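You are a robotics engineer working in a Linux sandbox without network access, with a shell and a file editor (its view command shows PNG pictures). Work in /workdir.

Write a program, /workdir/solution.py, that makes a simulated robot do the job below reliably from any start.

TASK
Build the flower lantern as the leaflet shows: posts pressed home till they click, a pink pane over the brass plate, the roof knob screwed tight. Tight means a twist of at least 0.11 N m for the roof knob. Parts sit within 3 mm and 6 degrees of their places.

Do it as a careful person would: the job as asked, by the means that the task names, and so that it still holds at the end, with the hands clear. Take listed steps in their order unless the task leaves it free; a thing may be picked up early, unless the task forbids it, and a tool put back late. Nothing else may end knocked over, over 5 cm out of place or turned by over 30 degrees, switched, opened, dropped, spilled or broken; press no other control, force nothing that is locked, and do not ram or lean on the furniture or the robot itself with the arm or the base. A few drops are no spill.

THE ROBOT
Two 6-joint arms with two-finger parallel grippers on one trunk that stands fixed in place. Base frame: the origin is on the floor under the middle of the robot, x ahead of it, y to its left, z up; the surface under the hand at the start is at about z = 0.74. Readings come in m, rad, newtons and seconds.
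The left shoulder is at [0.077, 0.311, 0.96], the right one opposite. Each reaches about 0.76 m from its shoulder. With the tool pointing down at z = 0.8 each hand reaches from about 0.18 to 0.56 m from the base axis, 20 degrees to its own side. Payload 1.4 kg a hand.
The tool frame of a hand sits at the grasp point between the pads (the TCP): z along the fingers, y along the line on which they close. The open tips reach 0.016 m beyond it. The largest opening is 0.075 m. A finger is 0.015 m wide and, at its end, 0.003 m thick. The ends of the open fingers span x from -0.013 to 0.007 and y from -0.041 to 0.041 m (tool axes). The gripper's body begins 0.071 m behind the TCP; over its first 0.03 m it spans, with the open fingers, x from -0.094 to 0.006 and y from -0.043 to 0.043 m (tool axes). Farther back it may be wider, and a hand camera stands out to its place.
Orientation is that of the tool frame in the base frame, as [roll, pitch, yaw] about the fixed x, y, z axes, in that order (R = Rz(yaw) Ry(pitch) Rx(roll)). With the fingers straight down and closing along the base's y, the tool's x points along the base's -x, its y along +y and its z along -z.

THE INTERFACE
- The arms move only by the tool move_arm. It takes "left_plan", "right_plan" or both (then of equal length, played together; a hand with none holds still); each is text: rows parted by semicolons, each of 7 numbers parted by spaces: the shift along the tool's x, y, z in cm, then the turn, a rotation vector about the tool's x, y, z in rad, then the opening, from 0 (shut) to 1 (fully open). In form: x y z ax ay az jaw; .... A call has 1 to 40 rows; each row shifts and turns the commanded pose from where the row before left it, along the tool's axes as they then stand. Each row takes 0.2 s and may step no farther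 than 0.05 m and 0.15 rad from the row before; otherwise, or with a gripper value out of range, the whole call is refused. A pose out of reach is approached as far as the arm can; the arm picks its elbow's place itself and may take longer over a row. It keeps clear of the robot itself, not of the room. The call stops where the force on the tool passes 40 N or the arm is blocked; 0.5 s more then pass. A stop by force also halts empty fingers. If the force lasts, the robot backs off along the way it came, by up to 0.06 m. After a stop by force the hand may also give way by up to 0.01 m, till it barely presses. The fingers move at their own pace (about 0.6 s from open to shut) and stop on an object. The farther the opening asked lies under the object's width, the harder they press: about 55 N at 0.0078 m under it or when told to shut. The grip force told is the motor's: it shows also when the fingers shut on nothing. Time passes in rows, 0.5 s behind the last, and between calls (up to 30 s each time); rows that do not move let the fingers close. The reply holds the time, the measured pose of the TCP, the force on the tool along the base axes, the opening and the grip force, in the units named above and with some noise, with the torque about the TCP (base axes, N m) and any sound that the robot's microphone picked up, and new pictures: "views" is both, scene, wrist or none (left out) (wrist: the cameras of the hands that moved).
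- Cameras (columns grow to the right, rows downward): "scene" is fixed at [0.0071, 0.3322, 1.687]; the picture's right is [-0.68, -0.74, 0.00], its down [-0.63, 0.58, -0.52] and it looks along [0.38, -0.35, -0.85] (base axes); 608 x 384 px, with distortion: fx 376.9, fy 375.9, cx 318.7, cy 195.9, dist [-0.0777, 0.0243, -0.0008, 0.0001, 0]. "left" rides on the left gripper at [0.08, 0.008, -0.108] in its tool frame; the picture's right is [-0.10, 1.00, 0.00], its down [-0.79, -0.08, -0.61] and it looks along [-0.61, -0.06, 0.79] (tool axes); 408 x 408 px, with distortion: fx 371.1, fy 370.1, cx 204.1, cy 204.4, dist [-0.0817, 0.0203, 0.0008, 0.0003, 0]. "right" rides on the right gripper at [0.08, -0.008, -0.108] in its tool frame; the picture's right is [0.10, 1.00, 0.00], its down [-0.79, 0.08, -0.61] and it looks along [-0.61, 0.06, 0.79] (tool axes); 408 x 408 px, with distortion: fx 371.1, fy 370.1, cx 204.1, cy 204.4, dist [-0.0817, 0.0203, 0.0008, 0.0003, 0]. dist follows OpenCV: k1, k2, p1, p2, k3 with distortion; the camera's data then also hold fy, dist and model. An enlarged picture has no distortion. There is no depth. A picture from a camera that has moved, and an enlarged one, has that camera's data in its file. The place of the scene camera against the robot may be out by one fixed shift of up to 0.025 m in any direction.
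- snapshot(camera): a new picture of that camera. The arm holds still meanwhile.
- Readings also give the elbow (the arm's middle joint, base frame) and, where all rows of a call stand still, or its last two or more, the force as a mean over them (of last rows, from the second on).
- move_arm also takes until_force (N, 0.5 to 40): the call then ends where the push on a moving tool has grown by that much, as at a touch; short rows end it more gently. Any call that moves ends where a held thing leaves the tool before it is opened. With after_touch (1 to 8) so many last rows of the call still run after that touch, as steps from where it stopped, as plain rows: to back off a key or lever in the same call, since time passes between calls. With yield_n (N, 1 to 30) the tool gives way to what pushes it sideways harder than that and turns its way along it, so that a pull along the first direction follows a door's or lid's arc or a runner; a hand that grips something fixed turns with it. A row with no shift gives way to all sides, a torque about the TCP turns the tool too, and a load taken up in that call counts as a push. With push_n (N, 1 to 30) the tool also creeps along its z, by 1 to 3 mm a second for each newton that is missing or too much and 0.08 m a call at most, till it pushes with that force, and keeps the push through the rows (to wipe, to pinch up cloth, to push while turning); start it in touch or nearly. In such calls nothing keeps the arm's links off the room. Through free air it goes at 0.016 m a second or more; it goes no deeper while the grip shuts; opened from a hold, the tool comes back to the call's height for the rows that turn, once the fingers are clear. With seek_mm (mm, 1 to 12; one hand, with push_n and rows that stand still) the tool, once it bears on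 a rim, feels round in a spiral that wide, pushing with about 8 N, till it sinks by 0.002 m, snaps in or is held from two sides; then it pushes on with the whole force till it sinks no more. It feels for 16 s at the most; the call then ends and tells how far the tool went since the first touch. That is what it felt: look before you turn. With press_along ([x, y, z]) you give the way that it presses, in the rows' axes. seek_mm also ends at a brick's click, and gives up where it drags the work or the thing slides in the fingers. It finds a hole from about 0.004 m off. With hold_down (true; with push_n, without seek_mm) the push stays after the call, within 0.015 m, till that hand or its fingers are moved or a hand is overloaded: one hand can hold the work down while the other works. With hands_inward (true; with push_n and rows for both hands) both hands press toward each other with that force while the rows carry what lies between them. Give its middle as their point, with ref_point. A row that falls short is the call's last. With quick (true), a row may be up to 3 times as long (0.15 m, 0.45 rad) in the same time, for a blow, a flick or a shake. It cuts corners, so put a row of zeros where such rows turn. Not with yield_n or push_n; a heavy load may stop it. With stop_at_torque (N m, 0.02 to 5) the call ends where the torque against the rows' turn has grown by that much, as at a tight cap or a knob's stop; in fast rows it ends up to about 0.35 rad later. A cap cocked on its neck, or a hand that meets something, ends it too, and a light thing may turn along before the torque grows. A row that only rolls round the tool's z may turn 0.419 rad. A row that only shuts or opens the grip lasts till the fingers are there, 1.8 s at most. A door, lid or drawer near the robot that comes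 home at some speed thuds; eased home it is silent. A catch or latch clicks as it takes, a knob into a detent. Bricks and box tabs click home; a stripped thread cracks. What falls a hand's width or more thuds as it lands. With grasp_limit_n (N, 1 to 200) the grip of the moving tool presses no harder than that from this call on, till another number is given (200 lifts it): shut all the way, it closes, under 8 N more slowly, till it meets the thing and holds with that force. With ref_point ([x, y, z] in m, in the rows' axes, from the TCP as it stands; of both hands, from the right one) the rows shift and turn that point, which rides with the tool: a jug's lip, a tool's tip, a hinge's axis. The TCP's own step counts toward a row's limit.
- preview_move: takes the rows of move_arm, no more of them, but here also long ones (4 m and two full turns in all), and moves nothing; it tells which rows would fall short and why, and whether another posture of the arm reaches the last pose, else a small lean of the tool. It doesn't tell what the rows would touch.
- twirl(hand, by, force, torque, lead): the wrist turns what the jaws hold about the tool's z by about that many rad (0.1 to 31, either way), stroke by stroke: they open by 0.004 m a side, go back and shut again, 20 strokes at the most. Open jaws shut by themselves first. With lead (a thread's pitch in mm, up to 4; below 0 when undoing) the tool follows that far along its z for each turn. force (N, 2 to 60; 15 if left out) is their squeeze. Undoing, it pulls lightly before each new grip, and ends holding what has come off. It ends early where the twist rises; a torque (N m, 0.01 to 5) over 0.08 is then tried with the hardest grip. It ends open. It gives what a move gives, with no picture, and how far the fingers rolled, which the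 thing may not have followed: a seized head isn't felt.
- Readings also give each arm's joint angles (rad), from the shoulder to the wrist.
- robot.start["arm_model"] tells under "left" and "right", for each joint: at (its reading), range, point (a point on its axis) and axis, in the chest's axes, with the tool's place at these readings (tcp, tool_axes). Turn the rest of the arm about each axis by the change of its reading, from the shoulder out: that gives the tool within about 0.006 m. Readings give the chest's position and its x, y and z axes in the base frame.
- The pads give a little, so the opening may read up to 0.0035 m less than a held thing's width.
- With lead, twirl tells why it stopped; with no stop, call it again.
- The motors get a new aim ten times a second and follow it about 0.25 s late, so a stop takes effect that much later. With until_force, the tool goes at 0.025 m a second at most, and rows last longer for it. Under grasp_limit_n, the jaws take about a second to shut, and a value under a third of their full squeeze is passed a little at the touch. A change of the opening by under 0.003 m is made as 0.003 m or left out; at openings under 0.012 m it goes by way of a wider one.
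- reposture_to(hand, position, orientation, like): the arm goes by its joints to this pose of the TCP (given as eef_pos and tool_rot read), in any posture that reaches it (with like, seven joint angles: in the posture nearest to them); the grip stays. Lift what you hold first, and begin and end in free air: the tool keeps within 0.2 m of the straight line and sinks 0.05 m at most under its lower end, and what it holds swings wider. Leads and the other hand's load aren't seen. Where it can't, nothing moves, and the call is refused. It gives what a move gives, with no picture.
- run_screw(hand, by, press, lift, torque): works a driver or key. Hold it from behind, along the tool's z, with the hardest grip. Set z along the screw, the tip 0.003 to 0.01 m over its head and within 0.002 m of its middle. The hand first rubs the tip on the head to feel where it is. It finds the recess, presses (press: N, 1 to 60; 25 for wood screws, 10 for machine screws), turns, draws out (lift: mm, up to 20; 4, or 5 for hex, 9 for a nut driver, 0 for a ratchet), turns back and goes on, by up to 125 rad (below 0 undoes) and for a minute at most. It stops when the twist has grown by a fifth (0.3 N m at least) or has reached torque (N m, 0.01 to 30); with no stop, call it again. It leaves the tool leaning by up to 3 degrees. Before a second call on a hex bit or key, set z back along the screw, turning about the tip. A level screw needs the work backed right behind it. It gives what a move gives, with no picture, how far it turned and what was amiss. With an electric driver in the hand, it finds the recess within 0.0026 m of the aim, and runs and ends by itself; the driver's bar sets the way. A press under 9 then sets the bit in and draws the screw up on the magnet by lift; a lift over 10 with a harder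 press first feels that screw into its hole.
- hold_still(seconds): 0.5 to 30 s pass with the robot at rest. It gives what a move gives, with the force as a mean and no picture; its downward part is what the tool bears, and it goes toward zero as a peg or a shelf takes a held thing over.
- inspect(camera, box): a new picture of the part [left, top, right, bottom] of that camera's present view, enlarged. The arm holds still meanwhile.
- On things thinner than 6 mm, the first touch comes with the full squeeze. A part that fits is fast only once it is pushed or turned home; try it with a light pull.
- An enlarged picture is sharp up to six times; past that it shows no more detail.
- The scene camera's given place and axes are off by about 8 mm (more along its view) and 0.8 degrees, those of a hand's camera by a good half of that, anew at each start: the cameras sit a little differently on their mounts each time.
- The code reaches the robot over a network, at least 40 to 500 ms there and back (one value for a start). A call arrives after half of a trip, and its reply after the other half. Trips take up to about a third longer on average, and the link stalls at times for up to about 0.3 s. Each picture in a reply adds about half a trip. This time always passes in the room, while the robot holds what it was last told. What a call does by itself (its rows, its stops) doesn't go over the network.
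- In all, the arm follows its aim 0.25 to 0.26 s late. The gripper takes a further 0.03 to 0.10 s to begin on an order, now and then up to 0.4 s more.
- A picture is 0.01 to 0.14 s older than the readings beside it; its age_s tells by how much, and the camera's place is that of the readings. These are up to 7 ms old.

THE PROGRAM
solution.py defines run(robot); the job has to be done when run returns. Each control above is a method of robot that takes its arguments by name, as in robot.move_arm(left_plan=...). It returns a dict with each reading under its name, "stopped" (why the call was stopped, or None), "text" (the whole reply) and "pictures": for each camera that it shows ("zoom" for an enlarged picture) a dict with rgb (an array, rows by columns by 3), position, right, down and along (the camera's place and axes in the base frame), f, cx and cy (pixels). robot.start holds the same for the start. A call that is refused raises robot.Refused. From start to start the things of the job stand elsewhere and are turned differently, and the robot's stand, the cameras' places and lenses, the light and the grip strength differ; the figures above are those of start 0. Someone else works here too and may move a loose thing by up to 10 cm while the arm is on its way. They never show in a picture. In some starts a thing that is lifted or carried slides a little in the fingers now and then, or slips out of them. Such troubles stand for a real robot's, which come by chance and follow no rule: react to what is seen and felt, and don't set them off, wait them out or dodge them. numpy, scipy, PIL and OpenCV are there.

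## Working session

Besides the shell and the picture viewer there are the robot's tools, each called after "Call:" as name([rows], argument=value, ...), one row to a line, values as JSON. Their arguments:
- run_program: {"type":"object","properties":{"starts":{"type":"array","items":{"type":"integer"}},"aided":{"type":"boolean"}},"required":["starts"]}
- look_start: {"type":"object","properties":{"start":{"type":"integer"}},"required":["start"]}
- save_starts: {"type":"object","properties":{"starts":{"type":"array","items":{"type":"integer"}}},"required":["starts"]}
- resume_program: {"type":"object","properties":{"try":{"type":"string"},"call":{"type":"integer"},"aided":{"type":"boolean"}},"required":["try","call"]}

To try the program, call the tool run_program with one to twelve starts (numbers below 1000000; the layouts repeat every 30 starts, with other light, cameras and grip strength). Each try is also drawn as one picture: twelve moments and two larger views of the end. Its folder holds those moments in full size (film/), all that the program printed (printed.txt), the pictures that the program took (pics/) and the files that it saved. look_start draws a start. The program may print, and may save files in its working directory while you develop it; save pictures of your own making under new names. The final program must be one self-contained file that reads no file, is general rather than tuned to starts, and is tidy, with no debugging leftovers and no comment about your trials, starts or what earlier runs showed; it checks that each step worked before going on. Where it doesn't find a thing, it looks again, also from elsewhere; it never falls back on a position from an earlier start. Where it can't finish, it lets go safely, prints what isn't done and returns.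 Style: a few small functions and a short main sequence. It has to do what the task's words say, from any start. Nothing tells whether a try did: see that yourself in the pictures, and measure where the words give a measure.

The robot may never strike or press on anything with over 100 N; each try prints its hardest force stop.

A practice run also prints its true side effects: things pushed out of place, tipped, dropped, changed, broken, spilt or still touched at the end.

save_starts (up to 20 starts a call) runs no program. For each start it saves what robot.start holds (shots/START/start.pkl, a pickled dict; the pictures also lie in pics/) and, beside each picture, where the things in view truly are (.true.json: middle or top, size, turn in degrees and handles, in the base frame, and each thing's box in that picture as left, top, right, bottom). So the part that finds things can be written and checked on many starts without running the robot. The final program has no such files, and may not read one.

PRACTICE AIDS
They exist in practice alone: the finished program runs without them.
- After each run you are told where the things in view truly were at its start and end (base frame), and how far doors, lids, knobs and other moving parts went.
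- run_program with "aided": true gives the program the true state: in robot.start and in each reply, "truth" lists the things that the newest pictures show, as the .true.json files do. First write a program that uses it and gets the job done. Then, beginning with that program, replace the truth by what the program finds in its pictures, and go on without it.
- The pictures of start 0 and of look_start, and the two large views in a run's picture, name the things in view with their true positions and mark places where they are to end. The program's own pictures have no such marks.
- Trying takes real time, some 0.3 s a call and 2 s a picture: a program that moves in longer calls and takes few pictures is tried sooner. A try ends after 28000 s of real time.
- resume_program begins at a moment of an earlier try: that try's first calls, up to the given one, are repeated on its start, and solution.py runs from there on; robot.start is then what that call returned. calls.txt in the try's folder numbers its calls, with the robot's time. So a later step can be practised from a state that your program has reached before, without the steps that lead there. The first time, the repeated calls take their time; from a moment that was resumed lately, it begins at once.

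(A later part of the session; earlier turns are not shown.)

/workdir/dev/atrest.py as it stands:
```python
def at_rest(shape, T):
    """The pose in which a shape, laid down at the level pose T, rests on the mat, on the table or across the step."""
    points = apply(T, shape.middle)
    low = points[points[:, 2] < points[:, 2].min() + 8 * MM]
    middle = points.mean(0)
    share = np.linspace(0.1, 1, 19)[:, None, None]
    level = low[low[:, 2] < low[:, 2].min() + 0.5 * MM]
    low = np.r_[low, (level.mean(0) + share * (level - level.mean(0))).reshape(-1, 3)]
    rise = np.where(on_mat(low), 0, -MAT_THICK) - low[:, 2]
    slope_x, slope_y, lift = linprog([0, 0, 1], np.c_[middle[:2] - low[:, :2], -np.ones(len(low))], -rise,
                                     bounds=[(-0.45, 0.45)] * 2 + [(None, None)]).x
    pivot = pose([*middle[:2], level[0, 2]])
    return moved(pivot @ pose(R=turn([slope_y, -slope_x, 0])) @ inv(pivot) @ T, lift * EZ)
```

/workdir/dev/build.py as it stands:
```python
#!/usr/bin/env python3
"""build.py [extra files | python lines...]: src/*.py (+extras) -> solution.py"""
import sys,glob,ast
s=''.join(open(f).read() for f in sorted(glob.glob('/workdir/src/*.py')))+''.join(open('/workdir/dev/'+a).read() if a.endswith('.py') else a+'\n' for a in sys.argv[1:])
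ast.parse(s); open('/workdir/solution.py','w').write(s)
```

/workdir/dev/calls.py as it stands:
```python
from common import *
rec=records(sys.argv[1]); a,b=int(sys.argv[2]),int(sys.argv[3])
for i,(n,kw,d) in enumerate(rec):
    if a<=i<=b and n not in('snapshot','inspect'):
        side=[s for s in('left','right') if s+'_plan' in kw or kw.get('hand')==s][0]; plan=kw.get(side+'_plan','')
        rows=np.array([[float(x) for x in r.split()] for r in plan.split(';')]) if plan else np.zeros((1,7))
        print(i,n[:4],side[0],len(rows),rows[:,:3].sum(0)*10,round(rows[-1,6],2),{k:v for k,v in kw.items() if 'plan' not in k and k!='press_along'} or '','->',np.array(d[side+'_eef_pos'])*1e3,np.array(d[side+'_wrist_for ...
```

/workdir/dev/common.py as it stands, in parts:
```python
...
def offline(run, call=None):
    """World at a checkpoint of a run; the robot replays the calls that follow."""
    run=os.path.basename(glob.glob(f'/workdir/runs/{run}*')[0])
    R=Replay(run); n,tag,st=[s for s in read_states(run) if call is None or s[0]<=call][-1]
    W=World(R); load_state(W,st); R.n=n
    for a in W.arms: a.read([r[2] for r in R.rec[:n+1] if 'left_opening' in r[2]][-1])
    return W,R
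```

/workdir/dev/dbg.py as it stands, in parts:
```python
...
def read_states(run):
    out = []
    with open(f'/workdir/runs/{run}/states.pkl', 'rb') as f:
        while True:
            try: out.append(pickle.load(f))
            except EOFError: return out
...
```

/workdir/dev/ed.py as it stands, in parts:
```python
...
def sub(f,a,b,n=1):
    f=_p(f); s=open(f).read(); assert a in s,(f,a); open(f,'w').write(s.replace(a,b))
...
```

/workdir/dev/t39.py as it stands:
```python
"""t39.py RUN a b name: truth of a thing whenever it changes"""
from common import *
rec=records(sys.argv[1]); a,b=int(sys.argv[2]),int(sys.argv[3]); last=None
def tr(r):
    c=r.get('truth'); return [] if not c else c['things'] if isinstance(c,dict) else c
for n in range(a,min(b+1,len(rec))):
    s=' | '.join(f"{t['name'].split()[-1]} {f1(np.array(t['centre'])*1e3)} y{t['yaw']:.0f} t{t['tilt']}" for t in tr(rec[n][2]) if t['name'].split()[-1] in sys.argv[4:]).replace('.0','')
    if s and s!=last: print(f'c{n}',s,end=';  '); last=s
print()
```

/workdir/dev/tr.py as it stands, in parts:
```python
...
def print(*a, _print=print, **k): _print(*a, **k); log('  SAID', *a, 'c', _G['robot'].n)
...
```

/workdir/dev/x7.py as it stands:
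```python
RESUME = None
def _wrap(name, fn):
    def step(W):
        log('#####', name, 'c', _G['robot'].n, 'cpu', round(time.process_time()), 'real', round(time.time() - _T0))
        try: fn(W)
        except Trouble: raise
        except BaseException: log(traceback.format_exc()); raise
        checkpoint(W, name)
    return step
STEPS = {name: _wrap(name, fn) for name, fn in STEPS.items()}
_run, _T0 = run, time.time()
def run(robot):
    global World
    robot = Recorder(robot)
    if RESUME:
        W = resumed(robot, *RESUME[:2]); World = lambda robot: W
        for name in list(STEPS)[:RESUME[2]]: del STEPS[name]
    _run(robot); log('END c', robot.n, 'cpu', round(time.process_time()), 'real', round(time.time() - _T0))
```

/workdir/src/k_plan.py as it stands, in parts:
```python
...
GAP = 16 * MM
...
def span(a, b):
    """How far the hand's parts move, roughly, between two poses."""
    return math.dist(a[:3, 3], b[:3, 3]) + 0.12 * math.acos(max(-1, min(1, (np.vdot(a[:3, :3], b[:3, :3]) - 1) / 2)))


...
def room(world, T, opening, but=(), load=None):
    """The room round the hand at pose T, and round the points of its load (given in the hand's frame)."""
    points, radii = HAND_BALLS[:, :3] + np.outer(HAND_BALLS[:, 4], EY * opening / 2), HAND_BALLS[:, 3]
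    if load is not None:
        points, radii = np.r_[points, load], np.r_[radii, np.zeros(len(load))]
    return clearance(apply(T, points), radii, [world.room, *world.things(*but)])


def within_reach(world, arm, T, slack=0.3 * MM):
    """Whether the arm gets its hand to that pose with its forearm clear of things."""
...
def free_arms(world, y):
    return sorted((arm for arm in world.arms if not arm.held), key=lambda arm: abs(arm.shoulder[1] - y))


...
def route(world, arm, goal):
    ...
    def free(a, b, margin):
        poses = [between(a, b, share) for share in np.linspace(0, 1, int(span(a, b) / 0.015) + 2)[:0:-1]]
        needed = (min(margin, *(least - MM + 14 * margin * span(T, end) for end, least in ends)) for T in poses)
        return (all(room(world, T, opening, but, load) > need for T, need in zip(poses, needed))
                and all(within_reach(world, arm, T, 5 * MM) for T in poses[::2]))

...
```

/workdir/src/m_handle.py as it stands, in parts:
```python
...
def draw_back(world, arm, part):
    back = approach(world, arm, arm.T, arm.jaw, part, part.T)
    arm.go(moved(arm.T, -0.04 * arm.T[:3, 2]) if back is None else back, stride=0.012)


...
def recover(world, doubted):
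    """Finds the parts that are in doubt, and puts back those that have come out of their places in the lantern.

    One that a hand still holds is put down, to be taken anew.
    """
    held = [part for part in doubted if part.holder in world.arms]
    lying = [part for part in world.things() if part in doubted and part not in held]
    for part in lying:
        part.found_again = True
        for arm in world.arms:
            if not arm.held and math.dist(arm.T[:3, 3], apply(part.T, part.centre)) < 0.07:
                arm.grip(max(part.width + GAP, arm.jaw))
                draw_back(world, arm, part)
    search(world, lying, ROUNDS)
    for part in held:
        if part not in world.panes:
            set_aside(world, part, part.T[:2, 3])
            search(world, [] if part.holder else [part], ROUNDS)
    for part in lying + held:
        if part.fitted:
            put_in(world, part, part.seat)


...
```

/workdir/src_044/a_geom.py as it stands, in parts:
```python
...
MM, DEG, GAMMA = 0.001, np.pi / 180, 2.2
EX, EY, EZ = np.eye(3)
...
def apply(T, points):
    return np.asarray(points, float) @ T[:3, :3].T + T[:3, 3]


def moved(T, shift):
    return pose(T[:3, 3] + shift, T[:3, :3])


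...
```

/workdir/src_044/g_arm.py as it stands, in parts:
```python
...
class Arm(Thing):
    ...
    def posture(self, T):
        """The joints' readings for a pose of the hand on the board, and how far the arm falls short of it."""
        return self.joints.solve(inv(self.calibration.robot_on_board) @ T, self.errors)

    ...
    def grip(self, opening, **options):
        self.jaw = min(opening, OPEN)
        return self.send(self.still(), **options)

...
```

Call:
resume_program(try="044_start68", call=120, aided=true)

```text
start 68: the program ran to its end; ended at 448 s after 174 calls; force stops 0; side effects: none; picture: runs/045_start68/film.png
truly, at the start (base frame, m): candle cup middle [0.377, -0.038, 0.758], turned 8.0 degrees; battery candle middle [0.51, 0.174, 0.778], turned 6.0 degrees; flower pane middle [0.536, -0.201, 0.797], turned 0.0 degrees; flower pane middle [0.536, -0.261, 0.797], turned 0.0 degrees; flower pane middle [0.536, -0.381, 0.797], turned 0.0 degrees; flower pane middle [0.536, -0.321, 0.797], turned 0.0 degrees; top frame middle [0.341, 0.229, 0.753], turned 44.0 degrees; lantern roof middle [0.354, -0.347, 0.783], turned 147.0 degrees; lantern post middle [0.553, 0.28, 0.807], turned -90.0 degrees; lantern post middle [0.553, 0.22, 0.807], turned -90.0 degrees; lantern post middle [0.553, 0.16, 0.807], turned -90.0 degrees; lantern post middle [0.553, 0.1, 0.807], turned -90.0 degrees; roof knob middle [0.328, 0.03, 0.762], turned 11.0 degrees
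truly, at the end (base frame, m): candle cup middle [0.368, -0.152, 0.782], turned -7.0 degrees; battery candle middle [0.369, -0.153, 0.806], turned -39.0 degrees; flower pane middle [0.536, -0.202, 0.797], turned 0.0 degrees; flower pane middle [0.536, -0.262, 0.797], turned 0.0 degrees; flower pane middle [0.536, -0.382, 0.797], turned 0.0 degrees; flower pane middle [0.536, -0.322, 0.797], turned 0.0 degrees; top frame middle [0.341, 0.229, 0.753], turned 44.0 degrees; lantern roof middle [0.354, -0.347, 0.783], turned 147.0 degrees; lantern post middle [0.323, -0.107, 0.821], turned 180.0 degrees; lantern post middle [0.323, -0.197, 0.821], turned -180.0 degrees; lantern post middle [0.413, -0.107, 0.821], turned 180.0 degrees; lantern post middle [0.413, -0.197, 0.821], turned -180.0 degrees; roof knob middle [0.328, 0.03, 0.762], turned 12.0 degrees; lantern base middle [0.368, -0.152, 0.763], turned -90.0 degrees
The lantern is built.
```

```bash
cd /workdir/dev; ./lg 045_start68 . 200 240 | grep -v "look_from\|settled\|  n0"
```

```text
##### posts c 120 cpu 1 real 164
== post c 120 t 175.2
  chose left  tilt 50.0 -6.9,0,71.6 headings 0,-90.1
  picked True .0194 .7,-.1,.5,.4,.1,.2
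  SHIFTED 0,0,-.7,-.1,0,0
  aligned .5,.1,12.9,0,0,-.3 -3.1,3.2,-.4
    c143 move_arm {'push_n': 5, 'seek_mm': 4} the left tool went since the first touch: [-.0007, .0001, -.0078] | stopped in row 5 (left hand): it sank and bears again, or is held from two sides; the commanded pose is now the measured one
  pushed 5 3.3,-1.2,.2,.7,-2.2,-.7 -2.0,1.4,2.6
  entered 2.7,0,.1,.6,-2.2,-.5 -2.0,1.4,2.6
  pushed 5 2.8,-.4,-1.5,.4,-2.3,-.4 -4.8,6.8,7.0
  sunk 2.8,-.4,-1.5,.4,-2.3,-.4 -4.8,6.8,7.0
  FINAL post .8,-.2,-.1,0,0,-.8
  chose right  tilt 15.0 0,-2.3,59.3 headings -.6,.1
  picked True .0194 -1.4,-.1,0,0,-.1,-.1
    c161 move_arm {'push_n': 8} heard: snap
  pushed 8 1.3,-.4,-2.0,.2,-.1,-.2 -3.1,-1.2,8.5
== post c 166 t 241.0
  chose left  tilt 30.0 -4.5,0,73.4 headings 0,-90.5
  picked True .0194 .8,0,.3,.3,.2,.3
  SHIFTED .2,0,-1.2,0,-.1,0
  aligned -.7,.3,12.8,.1,.1,-.1 2.3,-1.7,.9
    c198 move_arm {'push_n': 5, 'seek_mm': 4} the left tool went since the first touch: [-.0008, .0018, -.0009] | heard: snap | stopped in row 5 (left hand): it sank and bears again, or is held from two sides; the commanded pose is now the 
  pushed 5 .9,.5,0,1.6,-2.0,.3 9.7,-6.5,1.5
  SHIFTED 0,-.9,0,-.5,0,-.1
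  entered .1,.2,-.5,1.0,-1.9,.2 9.7,-6.5,1.5
  sunk .1,.2,-.5,1.0,-1.9,.2 9.7,-6.5,1.5
  FINAL post -.4,.2,.3,0,0,0
== post c 202 t 294.1
  chose left  tilt 30.0 -4.5,0,73.4 headings 0,-90.4
  picked True .0194 -1.9,0,-.2,-.2,-.1,-.1
  aligned -.3,-.4,13.7,0,.1,-.2 -4.7,5.2,-1.0
    c230 move_arm {'push_n': 5, 'seek_mm': 4} the left tool went since the first touch: [.0003, .0001, 0]
  pushed 5 2.5,-1.9,.1,.2,-1.0,-.4 -1.5,5.4,6.6
  entered 1.0,1.1,1.2,.5,-.9,.1 -1.5,5.4,6.6
  sunk 1.0,1.1,1.2,.5,-.9,.1 -1.5,5.4,6.6
  FINAL post 1.8,.9,1.2,0,0,.3
  chose right  tilt 15.0 0,-2.3,59.3 headings -.7,-1.1
  picked True .0194 -1.1,0,.1,.2,-.3,.1
  pushed 8 1.4,-.3,.1,-.3,.1,1.6 -3.1,-.8,10.0
  pushed 12 1.9,-.2,-.2,-.3,.1,1.6 0,-.3,14.1
    c248 move_arm {'push_n': 16} heard: snap
  pushed 16 1.1,-1.0,-1.5,-.4,.1,1.8 -1.0,-1.6,18.3
== post c 252 t 372.5
  chose left  tilt 20.0 -3.1,0,73.4 headings 0,-90.1
  picked True .0194 .9,0,.5,0,.1,-.1
  aligned -.4,.2,12.8,.1,.1,0 -1.1,1.2,1.0
    c271 move_arm {'push_n': 5, 'seek_mm': 4} the left tool went since the first touch: [-.0002, -.0001, 0]
  pushed 5 -.1,-.3,0,.5,.1,-.6 3.2,-2.9,8.4
  entered 0,.2,.6,.5,0,-.2 3.2,-2.9,8.4
  sunk 0,.2,.6,.5,0,-.2 3.2,-2.9,8.4
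  FINAL post 1.6,-.3,.9,0,0,-.4
  chose right  tilt 15.0 0,-2.3,59.3 headings -1.2,-.8
  picked True .0194 .3,-.1,-.6,.1,0,-.2
  pushed 8 1.2,-.2,-.1,-.2,-.2,.3 -2.9,-.4,11.3
    c288 move_arm {'push_n': 12} heard: snap
  pushed 12 .8,-.6,-1.2,-.1,-.2,.4 -3.8,-3.5,11.9
  SAID The lantern is built. c 292
END c 294 cpu 19 real 624
```

```bash
cd /workdir/dev && python3 t39.py 045_start68 121 294 base | cut -c1-900; ./build.py dbg.py tr.py x7.py "RESUME=('044_start90',731,6)"; python3 -c "
from common import *
print([(n,t) for n,t,s in read_states('044_start90') if 720<n<740])"
```

```text
c121 base 368,-151,763 y-90 t0;  c198 base 368,-151,764 y-90 t1;  c200 base 368,-151,763 y-90 t0;  c230 base 368,-152,763 y-90 t0;  
[(721, 'look'), (726, 'look'), (731, 'look'), (731, 'recover'), (734, 'look'), (736, 'look'), (738, 'look')]
```

Call:
resume_program(try="044_start90", call=731, aided=true)

```text
start 90: the program ran to its end; ended at 1212 s after 18 calls; force stops 0; side effects: none; picture: runs/046_start90/film.png
truly, at the start (base frame, m): candle cup middle [0.41, 0.149, 0.758], turned -1.0 degrees; battery candle middle [0.332, -0.229, 0.778], turned -48.0 degrees; flower pane middle [0.536, -0.252, 0.797], turned 0.0 degrees; flower pane middle [0.536, -0.312, 0.797], turned 0.0 degrees; flower pane middle [0.536, -0.432, 0.797], turned 0.0 degrees; flower pane middle [0.536, -0.372, 0.797], turned 0.0 degrees; top frame middle [0.419, 0.28, 0.753], turned 48.0 degrees; lantern roof middle [0.338, -0.39, 0.783], turned -120.0 degrees; lantern post middle [0.553, 0.23, 0.807], turned -90.0 degrees; lantern post middle [0.553, 0.17, 0.807], turned -90.0 degrees; lantern post middle [0.553, 0.11, 0.807], turned -90.0 degrees; lantern post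 middle [0.553, 0.05, 0.807], turned -90.0 degrees; roof knob middle [0.627, -0.238, 0.754], turned -126.0 degrees; lantern base middle [0.493, -0.1, 0.763], turned -90.0 degrees; work board middle [0.448, -0.1, 0.753], turned -90.0 degrees
truly, at the end (base frame, m): candle cup middle [0.372, -0.111, 0.782], turned -11.0 degrees; flower pane middle [0.379, -0.155, 0.821], turned 9.0 degrees; flower pane middle [0.327, -0.119, 0.821], turned 99.0 degrees; top frame middle [0.371, -0.111, 0.878], turned 98.0 degrees; lantern roof middle [0.368, -0.116, 0.918], turned 30.0 degrees; lantern post middle [0.32, -0.073, 0.821], turned -171.0 degrees; lantern post middle [0.334, -0.162, 0.821], turned -171.0 degrees; lantern post middle [0.408, -0.059, 0.821], turned -172.0 degrees; lantern post middle [0.423, -0.148, 0.821], turned -81.0 degrees; roof knob middle [0.368, -0.116, 0.96], turned 19.0 degrees; lantern base middle [0.371, -0.111, 0.763], turned -81.0 degrees; work board middle [0.448, -0.1, 0.753], turned -90.0 degrees
Trying again, as the knob or the roof has come out of its place.
Trying again, as the right arm found no free way.
Trying again, as the right arm found no free way.
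Trying again, as the right arm found no free way.
Stopped, as the right arm found no free way. Not done: knob.
```

```bash
cd /workdir/dev; ./lg 046_start90 . 200 200 | grep -v "look_from"; python3 t39.py 046_start90 731 760 roof knob | cut -c1-900; python3 calls.py 046_start90 731 760 | cut -c1-150
```

```text
##### knob c 731 cpu 1 real 1711
  chose right  tilt 0 0,0,28.0 headings -20.5,129.5
  n0732 pick r board 147/158  -.2,0,-.1,0,-.1,0
  settled knob .62 -2.4,-1.1,0,.4,-.2,0
  n0737 pick r board 133/151  -.4,-.1,.1,0,-.1,-.1
  picked True .0262 -1.3,0,0,.2,0,-.4
  rolled -190.2 False [.01, .01, .03] -4.1,-1.5,-.1
  n0744 regrip r board 110/126  .5,.1,-.2,0,0,.2 | roof 36/144 0,.3,0,0,0,-.2 | base 0/0 0,0,0,0,0,0 | knob 12/38 0,0,.1,0,0,0
  SAID Trying again, as the knob or the roof has come out of its place. c 744
  FIND ['roof', 'knob'] c 744
  settled roof .00 0,0,0,0,0,0
  settled roof .00 0,0,0,0,0,0
  settled roof .00 0,0,0,0,0,0
  settled roof .00 0,0,0,0,0,0
  settled roof .00 0,0,0,0,0,0
  settled roof .00 0,0,0,0,0,0
  settled roof .00 -127.3,-14.5,128.1,0,0,0
  settled roof .00 -127.3,-14.5,135.1,0,0,0
  located roof lead -.17 .53 0 on frame -127.3,-14.5,159.2 lean .1 yaw -5.7
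  settled roof .00 0,0,0,0,0,0
  settled roof .00 0,0,0,0,0,0
  settled roof .00 0,0,0,0,0,0
  settled roof .00 0,0,0,0,0,0
  settled roof .00 0,0,0,0,0,0
  settled roof .00 0,0,0,0,0,0
  settled roof .00 -127.3,-14.5,128.1,0,0,0
  settled roof .00 -127.3,-14.5,135.1,0,0,0
  located roof lead -.17 .53 0 on frame -127.3,-14.5,159.2 lean .1 yaw -5.7
  settled knob .00 0,0,0,0,0,0
  settled knob .00 0,0,0,0,0,0
  settled knob .00 0,0,0,0,0,0
  settled knob .00 0,0,0,0,0,0
  settled knob .00 0,0,0,0,0,0
  settled knob .00 0,0,0,0,0,0
  settled knob -.06 0,0,0,0,0,0
  settled knob -.06 0,0,0,0,0,0
  settled knob -.06 0,0,0,0,0,0
  settled knob -.06 0,0,0,0,0,0
  settled knob -.02 0,0,0,0,0,0
  settled knob -.02 0,0,0,0,0,0
  settled knob -.02 0,0,0,0,0,0
  settled knob -.02 0,0,0,0,0,0
  settled knob -.06 -226.2,-14.5,-31.2,0,0,0
  settled knob -.06 -189.7,-14.5,-127.2,0,0,0
  settled knob .00 -127.2,-14.5,189.7,0,0,0
  settled knob .00 -127.2,-14.5,198.1,0,0,0
  located knob lead -.17 .06 0 on roof -127.2,-14.5,203.7 lean .1 yaw -5.7
  settled knob .00 0,0,0,0,0,0
  settled knob .00 0,0,0,0,0,0
  settled knob .00 0,0,0,0,0,0
  settled knob .00 0,0,0,0,0,0
  settled knob .00 0,0,0,0,0,0
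  settled knob .00 0,0,0,0,0,0
  settled knob -.06 0,0,0,0,0,0
  settled knob -.06 0,0,0,0,0,0
  settled knob -.06 0,0,0,0,0,0
  settled knob -.06 0,0,0,0,0,0
  settled knob -.02 0,0,0,0,0,0
  settled knob -.02 0,0,0,0,0,0
  settled knob -.02 0,0,0,0,0,0
  settled knob -.02 0,0,0,0,0,0
  settled knob -.06 -226.2,-14.5,-31.2,0,0,0
  settled knob -.06 -189.7,-14.5,-127.2,0,0,0
  settled knob .00 -127.2,-14.5,189.7,0,0,0
  settled knob .00 -127.2,-14.5,198.1,0,0,0
  located knob lead -.17 .06 0 on roof -127.2,-14.5,203.7 lean .1 yaw -5.7
  settled roof .00 0,0,0,0,0,0
  settled roof .00 0,0,0,0,0,0
  settled roof .00 0,0,0,0,0,0
  settled roof .00 0,0,0,0,0,0
  settled roof .00 0,0,0,0,0,0
  settled roof .00 0,0,0,0,0,0
  settled roof .00 -127.3,-14.5,128.1,0,0,0
  settled roof .00 -127.3,-14.5,135.1,0,0,0
  located roof lead -.17 .53 0 on frame -127.3,-14.5,159.2 lean .1 yaw -5.7
  settled roof .00 0,0,0,0,0,0
  settled roof .00 0,0,0,0,0,0
  settled roof .00 0,0,0,0,0,0
  settled roof .00 0,0,0,0,0,0
  settled roof .00 0,0,0,0,0,0
  settled roof .00 0,0,0,0,0,0
  settled roof .00 -127.3,-14.5,128.1,0,0,0
  settled roof .00 -127.3,-14.5,135.1,0,0,0
  located roof lead -.17 .53 0 on frame -127.3,-14.5,159.2 lean .1 yaw -5.7
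  settled knob .00 0,0,0,0,0,0
  settled knob .00 0,0,0,0,0,0
  settled knob .00 0,0,0,0,0,0
  settled knob .00 0,0,0,0,0,0
  settled knob .00 0,0,0,0,0,0
  settled knob .00 0,0,0,0,0,0
  settled knob -.06 0,0,0,0,0,0
  settled knob -.06 0,0,0,0,0,0
  settled knob -.06 0,0,0,0,0,0
  settled knob -.06 0,0,0,0,0,0
  settled knob -.02 0,0,0,0,0,0
  settled knob -.02 0,0,0,0,0,0
  settled knob -.02 0,0,0,0,0,0
  settled knob -.02 0,0,0,0,0,0
  settled knob -.06 -226.2,-14.5,-31.2,0,0,0
  settled knob -.06 -189.7,-14.5,-127.2,0,0,0
  settled knob .00 -127.2,-14.5,189.7,0,0,0
  settled knob .00 -127.2,-14.5,198.1,0,0,0
  located knob lead -.17 .06 0 on roof -127.2,-14.5,203.7 lean .1 yaw -5.7
  settled knob .00 0,0,0,0,0,0
  settled knob .00 0,0,0,0,0,0
  settled knob .00 0,0,0,0,0,0
  settled knob .00 0,0,0,0,0,0
  settled knob .00 0,0,0,0,0,0
  settled knob .00 0,0,0,0,0,0
  settled knob -.06 0,0,0,0,0,0
  settled knob -.06 0,0,0,0,0,0
  settled knob -.06 0,0,0,0,0,0
  settled knob -.06 0,0,0,0,0,0
  settled knob -.02 0,0,0,0,0,0
  settled knob -.02 0,0,0,0,0,0
  settled knob -.02 0,0,0,0,0,0
  settled knob -.02 0,0,0,0,0,0
  settled knob -.06 -226.2,-14.5,-31.2,0,0,0
  settled knob -.06 -189.7,-14.5,-127.2,0,0,0
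  settled knob .00 -127.2,-14.5,189.7,0,0,0
  settled knob .00 -127.2,-14.5,198.1,0,0,0
  located knob lead -.17 .06 0 on roof -127.2,-14.5,203.7 lean .1 yaw -5.7
  settled roof .00 0,0,0,0,0,0
  settled roof .00 0,0,0,0,0,0
  settled roof .00 0,0,0,0,0,0
  settled roof .00 0,0,0,0,0,0
  settled roof .00 0,0,0,0,0,0
  settled roof .00 0,0,0,0,0,0
  settled roof .00 -127.3,-14.5,128.1,0,0,0
  settled roof .00 -127.3,-14.5,135.1,0,0,0
  located roof lead -.17 .53 0 on frame -127.3,-14.5,159.2 lean .1 yaw -5.7
  settled roof .00 0,0,0,0,0,0
  settled roof .00 0,0,0,0,0,0
  settled roof .00 0,0,0,0,0,0
  settled roof .00 0,0,0,0,0,0
  settled roof .00 0,0,0,0,0,0
  settled roof .00 0,0,0,0,0,0
  settled roof .00 -127.3,-14.5,128.1,0,0,0
  settled roof .00 -127.3,-14.5,135.1,0,0,0
  located roof lead -.17 .53 0 on frame -127.3,-14.5,159.2 lean .1 yaw -5.7
  settled knob .00 0,0,0,0,0,0
  settled knob .00 0,0,0,0,0,0
  settled knob .00 0,0,0,0,0,0
  settled knob .00 0,0,0,0,0,0
  settled knob .00 0,0,0,0,0,0
  settled knob .00 0,0,0,0,0,0
  settled knob -.06 0,0,0,0,0,0
  settled knob -.06 0,0,0,0,0,0
  settled knob -.06 0,0,0,0,0,0
  settled knob -.06 0,0,0,0,0,0
  settled knob -.02 0,0,0,0,0,0
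  settled knob -.02 0,0,0,0,0,0
  settled knob -.02 0,0,0,0,0,0
  settled knob -.02 0,0,0,0,0,0
  settled knob -.06 -226.2,-14.5,-31.2,0,0,0
  settled knob -.06 -189.7,-14.5,-127.2,0,0,0
  settled knob .00 -127.2,-14.5,189.7,0,0,0
  settled knob .00 -127.2,-14.5,198.1,0,0,0
  located knob lead -.17 .06 0 on roof -127.2,-14.5,203.7 lean .1 yaw -5.7
  settled knob .00 0,0,0,0,0,0
  settled knob .00 0,0,0,0,0,0
  settled knob .00 0,0,0,0,0,0
  settled knob .00 0,0,0,0,0,0
  settled knob .00 0,0,0,0,0,0
  settled knob .00 0,0,0,0,0,0
  settled knob -.06 0,0,0,0,0,0
  settled knob -.06 0,0,0,0,0,0
  settled knob -.06 0,0,0,0,0,0
  settled knob -.06 0,0,0,0,0,0
  settled knob -.02 0,0,0,0,0,0
  settled knob -.02 0,0,0,0,0,0
  settled knob -.02 0,0,0,0,0,0
  settled knob -.02 0,0,0,0,0,0
  settled knob -.06 -226.2,-14.5,-31.2,0,0,0
  settled knob -.06 -189.7,-14.5,-127.2,0,0,0
  settled knob .00 -127.2,-14.5,189.7,0,0,0
  settled knob .00 -127.2,-14.5,198.1,0,0,0
  located knob lead -.17 .06 0 on roof -127.2,-14.5,203.7 lean .1 yaw -5.7
== roof c 748 t 1180.9
  FINAL roof .5,.1,.2,0,.1,-2.0
##### knob c 748 cpu 179 real 1958
  chose right  tilt 0 0,0,28.0 headings -20.7,129.3
  SAID Trying again, as the right arm found no free way. c 748
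##### knob c 748 cpu 181 real 1960
  chose right  tilt 0 0,0,28.0 headings -20.7,129.3
  SAID Trying again, as the right arm found no free way. c 748
##### knob c 748 cpu 183 real 1963
  chose right  tilt 0 0,0,28.0 headings -20.7,129.3
  SAID Trying again, as the right arm found no free way. c 748
##### knob c 748 cpu 185 real 1965
  chose right  tilt 0 0,0,28.0 headings -20.7,129.3
  SAID Stopped, as the right arm found no free way. Not done: knob. c 748
END c 749 cpu 190 real 1988
c731 roof 362,-115,918 y124 t0 | knob 362,-115,960 y-151 t0;  c737 roof 363,-114,919 y124 t1 | knob 363,-114,960 y-151 t1;  c740 roof 368,-116,919 y30 t1 | knob 367,-116,960 y19 t1;  c741 roof 368,-116,919 y29 t1 | knob 367,-116,960 y19 t1;  c742 roof 368,-116,918 y30 t0 | knob 368,-116,960 y19 t0;  
732 move r 2 [ -0.39  -1.06 -29.33] 0.59  -> [ 364.7 -111.1  997.4] [-1.1 -1.2 -2. ] 0.0444  
734 move r 4 [-0.89  5.18 28.35] 0.59  -> [ 359.2 -113.8  969.1] [4.1 3.4 0.3] 0.0444  
735 move r 2 [-0.22 -1.53  1.62] 0.59  -> [ 360.  -112.8  968.6] [ 0.3  0.6 -0.6] 0.0444  
736 move r 2 [ 0.01 -0.68  1.23] 0.59  -> [ 361.2 -112.   967.8] [1.9 2.1 2.4] 0.0444  
737 move r 1 [0. 0. 0.] 0.0  -> [ 361.5 -111.4  966.9] [ 0.6  0.2 -0.5] 0.0262  
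739 move r 2 [-0.04 -0.07  0.02] 0.0  -> [ 361.5 -111.4  966.9] [ 0.1 -0.1 -0.1] 0.0262  
740 move r 40 [-8.73 -3.1  -0.08] 0.0 {'stop_at_torque': 0.14} -> [ 366.4 -111.2  967. ] [-4.2 -1.6  0.7] 0.0262  
741 move r 1 [0. 0. 0.] 0.0 {'stop_at_torque': 0.14} -> [ 366.5 -111.2  966.9] [-4.1 -1.5 -0.1] 0.0262  
742 move r 1 [0. 0. 0.] 0.59  -> [ 367.  -111.4  966.6] [2.5 0.7 1.6] 0.0444  
743 move r 39 [6.38 2.06 0.17] 0.59  -> [ 363.  -109.5  966.9] [-3.6 -3.2 -2.7] 0.0444  
745 move r 1 [0. 0. 0.] 0.59  -> [ 363.1 -109.5  967. ] [-2.2 -2.2 -1.3] 0.0444  
746 move r 4 [ -0.33  -1.24 -29.96] 0.59  -> [ 363.6 -110.4  996.7] [-3.2 -1.9 -1.9] 0.0444  
747 move r 1 [0. 0. 0.] 0.59  -> [ 363.7 -110.4  996.7] [-2.7 -1.8 -1.6] 0.0444  
748 move r 5 [ -0.88  -1.79 -39.93] 0.59  -> [ 363.7 -110.4 1037.1] [-4.1 -3.  -2.2] 0.0444  
749 move l 2 [-1.31  0.65  2.05] 1.0  -> [248.8 421.  990.2] [-2.1 -0.2  0.7] 0.075  
```

```bash
cd /workdir/dev && python3 - <<'E'
from common import *
W,R=offline('046_start90',748); a=W.arms[1]
print(a.T[:3,3]/MM, a.angles, a.joints.__dict__.keys())
for dz in (0,-10,-20,-30,-40,-50,-60,-70,10):
    T=moved(a.T,dz*MM*EZ); q,s=a.posture(T); print(dz,q,round(s/MM,1),within_reach(W,a,T,5*MM),round(room(W,T,a.jaw)/MM,1))
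for k,v in a.joints.__dict__.items():
    if 'range' in k or 'lim' in k or k in('low','high'): print(k,v)
E
sed -n 1,60p ../src/f_chain.py
```

```text
[-127.19  -13.41  288.37] [ 0.67  0.31  1.24  1.53  1.55 -1.51] dict_keys(['zero', 'range', 'points', 'axes', 'tool', 'usable'])
0 [ 0.67  0.31  1.22  1.45  1.55 -1.51] 31.4 False 30.0
-10 [ 0.67  0.3   1.28  1.45  1.55 -1.5 ] 16.3 False 30.0
-20 [ 0.67  0.29  1.33  1.45  1.55 -1.5 ] 2.3 True 30.0
-30 [ 0.68  0.28  1.38  1.41  1.55 -1.5 ] 0.0 True 28.0
-40 [ 0.68  0.28  1.43  1.37  1.55 -1.5 ] 0.0 True 21.2
-50 [ 0.68  0.28  1.47  1.33  1.55 -1.5 ] 0.0 True 19.4
-60 [ 0.68  0.27  1.51  1.29  1.55 -1.5 ] 0.0 True 9.4
-70 [ 0.68  0.27  1.55  1.25  1.55 -1.5 ] 0.0 True 5.7
10 [ 0.67  0.33  1.15  1.45  1.55 -1.51] 48.1 False 30.0
range [[-2.58  3.02]
 [-1.54  2.06]
 [ 0.03  3.05]
 [-1.54  1.54]
 [ 0.03  3.11]
 [-2.06  2.06]]


# ---------------------------------------------------------------- the arms

JOINTS, OPEN = [0, 1, 3, 4, 5, 6], 0.075


def hand_pose(position, yaw, tilt):
    """Fingers down, then tilted forward about the closing line, then turned about the vertical."""
    return pose(position, turn(yaw * EZ) @ turn(-tilt * EY) @ np.diag([-1.0, 1, -1]))


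class Chain:
    """The joints of one arm, in the robot's frame."""

    def __init__(self, start, side):
        model = start["arm_model"][side]
        chest = pose(start["chest position"], Rotation.from_matrix(np.transpose(start["chest axes"])).as_matrix())
        self.zero, self.range = np.array(model["at"])[JOINTS], np.array(model["range"])[JOINTS]
        self.points = apply(chest, np.array(model["point"])[JOINTS])
        self.axes = unit(np.array(model["axis"])[JOINTS] @ chest[:3, :3].T)
        self.tool = chest @ pose(model["tcp"], Rotation.from_matrix(np.transpose(model["tool_axes"])).as_matrix())
        self.usable = self.range + [0.05, -0.05]
        self.usable[2, 0] = 0.77  # stretched farther, the arm swings long after its readings have come to rest

    def forward(self, angles):
        """The tool's pose, and a point on each joint's axis with that axis."""
        R, shift, points, axes = np.eye(3), np.zeros(3), np.empty((6, 3)), np.empty((6, 3))
        for i, angle in enumerate(angles - self.zero):
            points[i], axes[i] = R @ self.points[i] + shift, R @ self.axes[i]
            R = R @ turn(self.axes[i] * angle)
            shift = points[i] - R @ self.points[i]
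        return pose(shift, R) @ self.tool, points, axes

    def solve(self, goal, errors=0):
        """Joint angles, well inside their ranges, for a pose of the tool, and how far they fall short of it."""
        toward = goal[:2, 3] - 0.17 * goal[:2, 2] - 0.04 * goal[:2, 0] - self.points[0, :2]
        angles = np.array([np.arctan2(toward[1], toward[0]) * self.axes[0, 2], 0.6, 1.4, 0.8, 1.57, 0])
        low, high = self.usable[:, 0] - np.minimum(errors, 0), self.usable[:, 1] - np.maximum(errors, 0)
        for _ in range(25):
            T, points, axes = self.forward(angles + errors)
            miss = np.r_[goal[:3, 3] - T[:3, 3], 0.2 * cv2.Rodrigues(goal[:3, :3] @ T[:3, :3].T)[0].ravel()]
            if np.linalg.norm(miss) < 0.3 * MM:
                break
            J = np.c_[np.cross(axes, T[:3, 3] - points), 0.2 * axes].T
            step = J.T @ np.linalg.solve(J @ J.T + 2e-5 * np.eye(6), miss)
            before, angles = angles, np.clip(angles + step * min(1, 0.7 / np.abs(step).max()), low, high)
            if np.abs(angles - before).max() < 2e-4:
                break
        return angles, np.linalg.norm(miss)


class Calibration:
    """A Kalman filter for where the tool truly is on the board, given the motors' readings.

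    Its state: the joints' zero errors (6), their play (6), the sag of three joints under the arm's weight (3),
    an offset of the tool (6) and an offset of the board (6).
    """
    PLAY = np.array([0.12, 0.08, 0.08, 0.15, 0.25, 0.25]) * DEG
```

```bash
cd /workdir/dev && python3 - <<'E'
from ed import *
sub('k_plan.py','''                and all(within_reach(world, arm, T, 5 * MM) for T in poses[::2]))''','''                and all(span(T, start) < 0.03 or within_reach(world, arm, T, 5 * MM) for T in poses[::2]))''')
sub('m_handle.py','''    for part in lying:
        part.found_again = True
        for arm in world.arms:
            if not arm.held and math.dist(arm.T[:3, 3], apply(part.T, part.centre)) < 0.07:
                arm.grip(max(part.width + GAP, arm.jaw))
                draw_back(world, arm, part)
''','''    for part in lying:
        part.found_again = True
    for arm in free_arms(world, 0):
        for part in [part for part in lying if math.dist(arm.T[:3, 3], apply(part.T, part.centre)) < 0.07][:1]:
            arm.grip(max(part.width + GAP, arm.jaw))
            draw_back(world, arm, part)
''')
E
./build.py dbg.py tr.py x7.py "RESUME=('044_start90',731,6)"
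```

```text
(no output)
```

Call:
resume_program(try="044_start90", call=731, aided=true)

```text
start 90: the program ran to its end; ended at 1704 s after 230 calls; force stops 0; side effects: none; picture: runs/047_start90/film.png
truly, at the start (base frame, m): candle cup middle [0.41, 0.149, 0.758], turned -1.0 degrees; battery candle middle [0.332, -0.229, 0.778], turned -48.0 degrees; flower pane middle [0.536, -0.252, 0.797], turned 0.0 degrees; flower pane middle [0.536, -0.312, 0.797], turned 0.0 degrees; flower pane middle [0.536, -0.432, 0.797], turned 0.0 degrees; flower pane middle [0.536, -0.372, 0.797], turned 0.0 degrees; top frame middle [0.419, 0.28, 0.753], turned 48.0 degrees; lantern roof middle [0.338, -0.39, 0.783], turned -120.0 degrees; lantern post middle [0.553, 0.23, 0.807], turned -90.0 degrees; lantern post middle [0.553, 0.17, 0.807], turned -90.0 degrees; lantern post middle [0.553, 0.11, 0.807], turned -90.0 degrees; lantern post middle [0.553, 0.05, 0.807], turned -90.0 degrees; roof knob middle [0.627, -0.238, 0.754], turned -126.0 degrees; lantern base middle [0.493, -0.1, 0.763], turned -90.0 degrees; work board middle [0.448, -0.1, 0.753], turned -90.0 degrees
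truly, at the end (base frame, m): flower pane middle [0.364, -0.065, 0.821], turned 9.0 degrees; flower pane middle [0.379, -0.154, 0.821], turned 9.0 degrees; flower pane middle [0.327, -0.117, 0.821], turned 99.0 degrees; top frame middle [0.372, -0.109, 0.878], turned 98.0 degrees; lantern roof middle [0.372, -0.109, 0.911], turned 7.0 degrees; lantern post middle [0.32, -0.072, 0.821], turned -172.0 degrees; lantern post middle [0.334, -0.161, 0.821], turned -171.0 degrees; lantern post middle [0.423, -0.147, 0.821], turned -81.0 degrees; roof knob middle [0.372, -0.109, 0.952], turned -120.0 degrees; lantern base middle [0.371, -0.109, 0.763], turned -81.0 degrees; work board middle [0.448, -0.1, 0.753], turned -90.0 degrees
Trying again, as the knob or the roof has come out of its place.
Trying again, as the roof did not go into its place.
The lantern is built.
```

```bash
cd /workdir/dev; ./lg 047_start90 . 400 150 | grep -v "look_from\|settled" | head -90; python3 t39.py 047_start90 744 870 roof base | cut -c1-1500
```

```text
##### knob c 731 cpu 0 real 1
  chose right  tilt 0 0,0,28.0 headings -20.5,129.5
  n0732 pick r board 148/158  -.1,-.2,-.1,.1,-.1,0
  n0734 pick r board 138/154  .6,.1,0,0,.1,.1
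  n0738 pick r board 131/148  -.3,0,0,0,-.1,-.1
  picked True .0262 .6,0,.1,.3,-.1,-.1
  rolled -188.8 False [.07, .01, .08] 3.5,3.0,2.6
  n0744 regrip r board 101/120  0,0,0,0,0,0 | roof 27/142 0,.4,0,0,0,1.0 | base 0/0 0,0,0,0,0,0 | knob 13/38 0,0,-.1,0,0,0
  SAID Trying again, as the knob or the roof has come out of its place. c 744
  FIND ['roof', 'knob'] c 744
  located roof lead .14 .92 3 on frame -124.8,-7.7,162.6 lean .6 yaw 43.3
  located roof lead .59 1.29 6 on frame -126.7,-9.3,166.0 lean .1 yaw 42.3
  located knob lead 1.05 .47 9 on roof -126.6,-9.2,210.8 lean .2 yaw 42.3
== roof c 764 t 1239.6
  chose right  tilt 50.0 -6.9,0,59.6 headings 42.3,86.4
  n0765 pick r board 31/34  .1,-.5,0,.1,0,0
  n0768 pick r board 1/1 ADRIFT 0,0,0,0,0,0
  picked True .0269 -.8,0,-.3,-.2,.1,-.4
  n0772 watch r board 0/0 ADRIFT 0,0,0,0,0,0 | frame 0/0 0,0,0,0,0,0 | base 0/0 0,0,0,0,0,0 | roof 84/111 0,0,0,0,0,0
  n0778 watch r board 24/29  .1,.2,.1,0,0,0 | frame 0/0 0,0,0,0,0,0 | base 0/0 0,0,0,0,0,0 | roof 85/116 0,0,0,0,0,0
  n0782 watch r board 24/30  .2,.2,.1,0,0,0 | frame 0/0 0,0,0,0,0,0 | base 0/0 0,0,0,0,0,0 | roof 86/116 0,0,0,0,0,0
  aligned -.4,-.1,9.1,.1,0,0 -3.8,.7,-3.3
  pushed 5 1.5,1.6,6.6,.4,-.5,.3 .4,-1.2,6.5
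  n0785 watch r board 26/31  -.6,-.7,-.2,.1,-.1,-.2 | frame 0/0 0,0,0,0,0,0 | base 0/0 0,0,0,0,0,0 | roof 84/111 -.1,0,0,0,.1,0
  n0790 watch r board 30/37  .3,.5,.2,-.1,.1,.1 | frame 0/0 0,0,0,0,0,0 | base 0/0 0,0,0,0,0,0 | roof 88/117 0,0,0,0,0,0
  n0793 watch r board 20/26  .2,.3,.1,-.1,.1,0 | frame 0/0 0,0,0,0,0,0 | base 0/0 0,0,0,0,0,0 | roof 85/117 0,0,0,0,0,.1
  aligned -.5,.2,9.4,-.3,.3,.1 2.4,.6,-.3
    c795 move_arm {'push_n': 5, 'seek_mm': 4} the right tool went since the first touch: [.0034, -.0035, .0003]
  pushed 5 -.1,-3.8,7.1,-1.5,-3.7,1.9 4.4,-.1,7.2
  SHIFTED -4.9,-.1,.7,.1,3.6,-.2
  n0796 watch r board 0/0 ADRIFT 0,0,0,0,0,0 | frame 0/0 0,0,0,0,0,0 | base 0/0 0,0,0,0,0,0 | roof 86/116 0,0,0,0,0,-.2
  n0807 watch r board 0/0 ADRIFT 0,0,0,0,0,0 | frame 0/0 0,0,0,0,0,0 | base 0/0 0,0,0,0,0,0 | roof 94/120 0,.1,.1,0,0,0
  aligned -.4,.3,9.6,-.2,-.2,-.2 4.3,-.2,-1.2
    c809 move_arm {'push_n': 5, 'seek_mm': 4} the right tool went since the first touch: [.0039, .0034, -.001]
  pushed 5 6.5,-2.3,5.8,.6,-3.7,2.8 2.2,-1.5,8.1
  SHIFTED -7.3,-.2,.8,0,5.1,0
  n0810 watch r board 0/0 ADRIFT 0,0,0,0,0,0 | frame 0/0 0,0,0,0,0,0 | base 0/0 0,0,0,0,0,0 | roof 65/79 .1,0,0,.1,-.1,0
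  SHIFTED .9,-.1,-.4,-.1,.1,0
  n0822 watch r board 0/0 ADRIFT 0,0,0,0,0,0 | frame 0/0 0,0,0,0,0,0 | base 0/0 0,0,0,0,0,0 | roof 65/79 0,0,0,0,0,0
  n0826 watch r board 0/0 ADRIFT 0,0,0,0,0,0 | frame 0/0 0,0,0,0,0,0 | base 0/0 0,0,0,0,0,0 | roof 64/79 0,0,0,0,0,0
  aligned 0,-.2,9.3,-.1,-.1,-.3 4.4,.6,-2.5
    c828 move_arm {'push_n': 5, 'seek_mm': 4} the right tool went since the first touch: [.0052, -.0027, -.0008]
  pushed 5 .5,-5.2,6.7,.1,-4.6,2.3 5.3,1.9,3.5
  SHIFTED -4.6,.3,.3,.1,5.2,-.1
  n0829 watch r board 0/0 ADRIFT 0,0,0,0,0,0 | frame 0/0 0,0,0,0,0,0 | base 0/0 0,0,0,0,0,0 | roof 43/45 0,0,0,0,0,0
  n0840 watch r board 0/0 ADRIFT .2,0,0,0,0,0 | frame 2/4 0,0,0,0,0,0 | base 0/0 0,0,0,0,0,0 | roof 44/49 0,0,0,0,0,0
  n0848 watch r board 0/0 ADRIFT 0,0,0,0,0,0 | frame 0/1 0,0,0,0,0,0 | base 0/0 0,0,0,0,0,0 | roof 43/49 0,0,0,0,0,0
  aligned .6,-.4,10.5,-.1,-.2,.2 -2.3,.4,-3.7
    c850 move_arm {'push_n': 5, 'seek_mm': 4} the right tool went since the first touch: [.0021, -.0038, .0004]
  pushed 5 2.0,-3.1,7.2,-1.9,-5.2,3.2 4.7,-1.8,8.3
  n0851 watch r board 0/0 ADRIFT 0,0,0,0,0,0 | frame 0/0 0,0,0,0,0,0 | base 0/0 0,0,0,0,0,0 | roof 11/46 0,0,-.1,0,0,0
  SAID Trying again, as the roof did not go into its place. c 854
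  FIND ['roof', 'base', 'frame', 'knob'] c 854
  located base lead .31 1.05 3 on None -121.5,-11.5,11.9 lean .6 yaw 7.8
  located frame lead .26 .96 6 on base -125.7,-12.3,128.3 lean 2.8 yaw 13.1
  located knob lead .56 .16 6 on roof -217.4,-318.7,247.5 lean 63.8 yaw -3.3
  located base lead .47 1.23 12 on None -121.6,-10.6,11.8 lean .3 yaw 8.7
  located frame lead .66 1.36 12 on base -121.4,-10.3,129.3 lean .2 yaw 8.7
== aside roof c 879
  chose right REST tilt 64.3 -10.4,-.4,59.1 headings -.2,1.3
  SHIFTED -5.7,-.1,1.4,0,4.6,.1
  n0882 watch r board 0/0 ADRIFT 0,0,0,0,0,0 | base 0/0 0,0,0,0,0,0 | roof 37/57 .5,-.3,-.1,-.2,-.5,0
  pushed 5 3.3,-.7,-.1,.2,-1.2,-.9 -3.7,-4.9,8.0
  sunk 3.3,-.7,-.1,.2,-1.2,-.9 -3.7,-4.9,8.0
    c888 move_arm {} right hand out of reach, approached as far as the arm can: row 4 (row 4: the arm would meet the robot's body; short by .006 m and
  n0889 release r board 27/60  .4,-.3,0,0,.1,-.1 | base 0/0 0,0,0,0,0,0
  chose right  tilt 50.0 -6.0,-3.4,59.6 headings 28.4,-60.0
  chose right  tilt 50.0 -6.0,-3.4,59.6 headings 28.4,30.0
  chose right  tilt 50.0 -6.0,-3.4,59.6 headings 28.4,-60.0
  chose right  tilt 50.0 -6.0,-3.4,59.6 headings 28.4,30.0
  chose right  tilt 50.0 -6.0,-3.4,59.6 headings 28.4,30.0
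  located roof lead .55 1.25 3 on None -124.8,189.8,31.1 lean .3 yaw -2.2
== frame c 895 t 1582.6
  FINAL frame 0,-.3,.1,.1,-.2,0
== roof c 895 t 1582.6
  chose left  tilt 50.0 0,6.9,59.6 headings -92.2,-81.3
  n0897 pick l board 180/246  .2,.1,-.3,-.1,-.1,-.2
  n0901 pick l board 155/215  .4,.4,-.5,-.1,-.1,-.3
  picked True .0269 .1,-.1,0,0,-.1,-.3
  n0905 watch l board 0/0 ADRIFT 0,0,0,0,0,0 | frame 0/0 0,0,0,0,0,0 | base 0/0 0,0,0,0,0,0 | roof 79/112 0,0,0,0,0,0
  n0912 watch l board 0/0 ADRIFT 0,0,0,0,0,0 | frame 0/0 0,0,0,0,0,0 | base 0/0 0,0,0,0,0,0 | roof 80/114 0,0,0,0,0,0
  aligned .1,-.2,9.5,-.1,.1,0 -5.1,3.4,-1.9
  pushed 5 .5,-3.0,4.6,-.7,0,-.4 .1,.7,6.0
  n0915 watch l board 0/0 ADRIFT 0,0,0,0,0,0 | frame 0/0 0,0,0,0,0,0 | base 0/0 0,0,0,0,0,0 | roof 82/112 0,0,0,0,0,0
  SHIFTED -.2,-3.8,-2.0,.1,0,.1
  n0923 watch l board 0/0 ADRIFT 0,0,0,0,0,0 | frame 0/0 0,0,0,0,0,0 | base 0/0 0,0,0,0,0,0 | roof 78/114 0,0,0,0,0,.1
  n0929 watch l board 0/0 ADRIFT 0,0,0,0,0,0 | frame 0/0 0,0,0,0,0,0 | base 0/0 0,0,0,0,0,0 | roof 82/114 0,0,0,0,0,-.1
  aligned -.3,0,9.7,-.2,.1,-.2 3.9,-3.8,-1.4
    c931 move_arm {'push_n': 5, 'seek_mm': 4} the left tool went since the first touch: [-.004, .0012, .0002]
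  pushed 5 -5.2,-4.1,.8,-5.6,-1.3,.6 4.3,-4.2,2.7
c744 roof 366,-109,918 y42 t0 | base 371,-111,763 y-81 t0;  c768 roof 367,-109,918 y42 t0 | base 371,-111,763 y-81 t0;  c770 roof 363,-111,932 y42 t1 | base 371,-111,763 y-81 t0;  c771 roof 368,-115,929 y86 t1 | base 371,-111,763 y-81 t0;  c773 roof 366,-116,922 y86 t1 | base 371,-111,763 y-81 t0;  c774 roof 366,-115,922 y86 t0 | base 371,-111,763 y-81 t0;  c776 roof 364,-114,919 y87 t0 | base 371,-111,763 y-81 t0;  c777 roof 365,-115,919 y86 t0 | base 371,-111,763 y-81 t0;  c780 roof 367,-114,921 y86 t1 | base 371,-111,763 y-81 t0;  c781 roof 366,-115,920 y86 t0 | base 371,-111,763 y-81 t0;  c784 roof 365,-115,918 y86 t0 | base 371,-111,763 y-81 t0;  c786 roof 365,-114,918 y86 t0 | base 371,-111,763 y-81 t0;  c787 roof 365,-114,920 y86 t0 | base 371,-111,763 y-81 t0;  c788 roof 365,-116,919 y86 t1 | base 371,-111,763 y-81 t0;  c789 roof 365,-116,920 y86 t1 | base 371,-111,763 y-81 t0;  c795 roof 368,-118,919 y88 t2 | base 371,-111,763 y-81 t0;  c797 roof 368,-119,919 y88 t1 | base 371,-111,763 y-81 t0;  c798 roof 366,-122,919 y88 t1 | base 371,-111,763 y-81 t0;  c799 roof 367,-122,919 y86 t1 | base 371,-111,763 y-81 t0;  c800 roof 366,-122,919 y86 t1 | base 371,-111,763 y-81 t0;  c801 roof 365,-121,919 y86 t1 | base 371,-111,763 y-81 t0;  c802 roof 364,-119,918 y86 t1 | base 371,-111,763 y-81 t0;  c803 roof 364,-118,919 y86 t1 | base 371,-111,763 y-81 t0;  c804 roof 366,-117,920 y86 t0 | base 371,-111,763 y-81 t0;  c805 roof 364,-117,920 y86 t0 | base 371,-111,763 y-81 t0;  
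```

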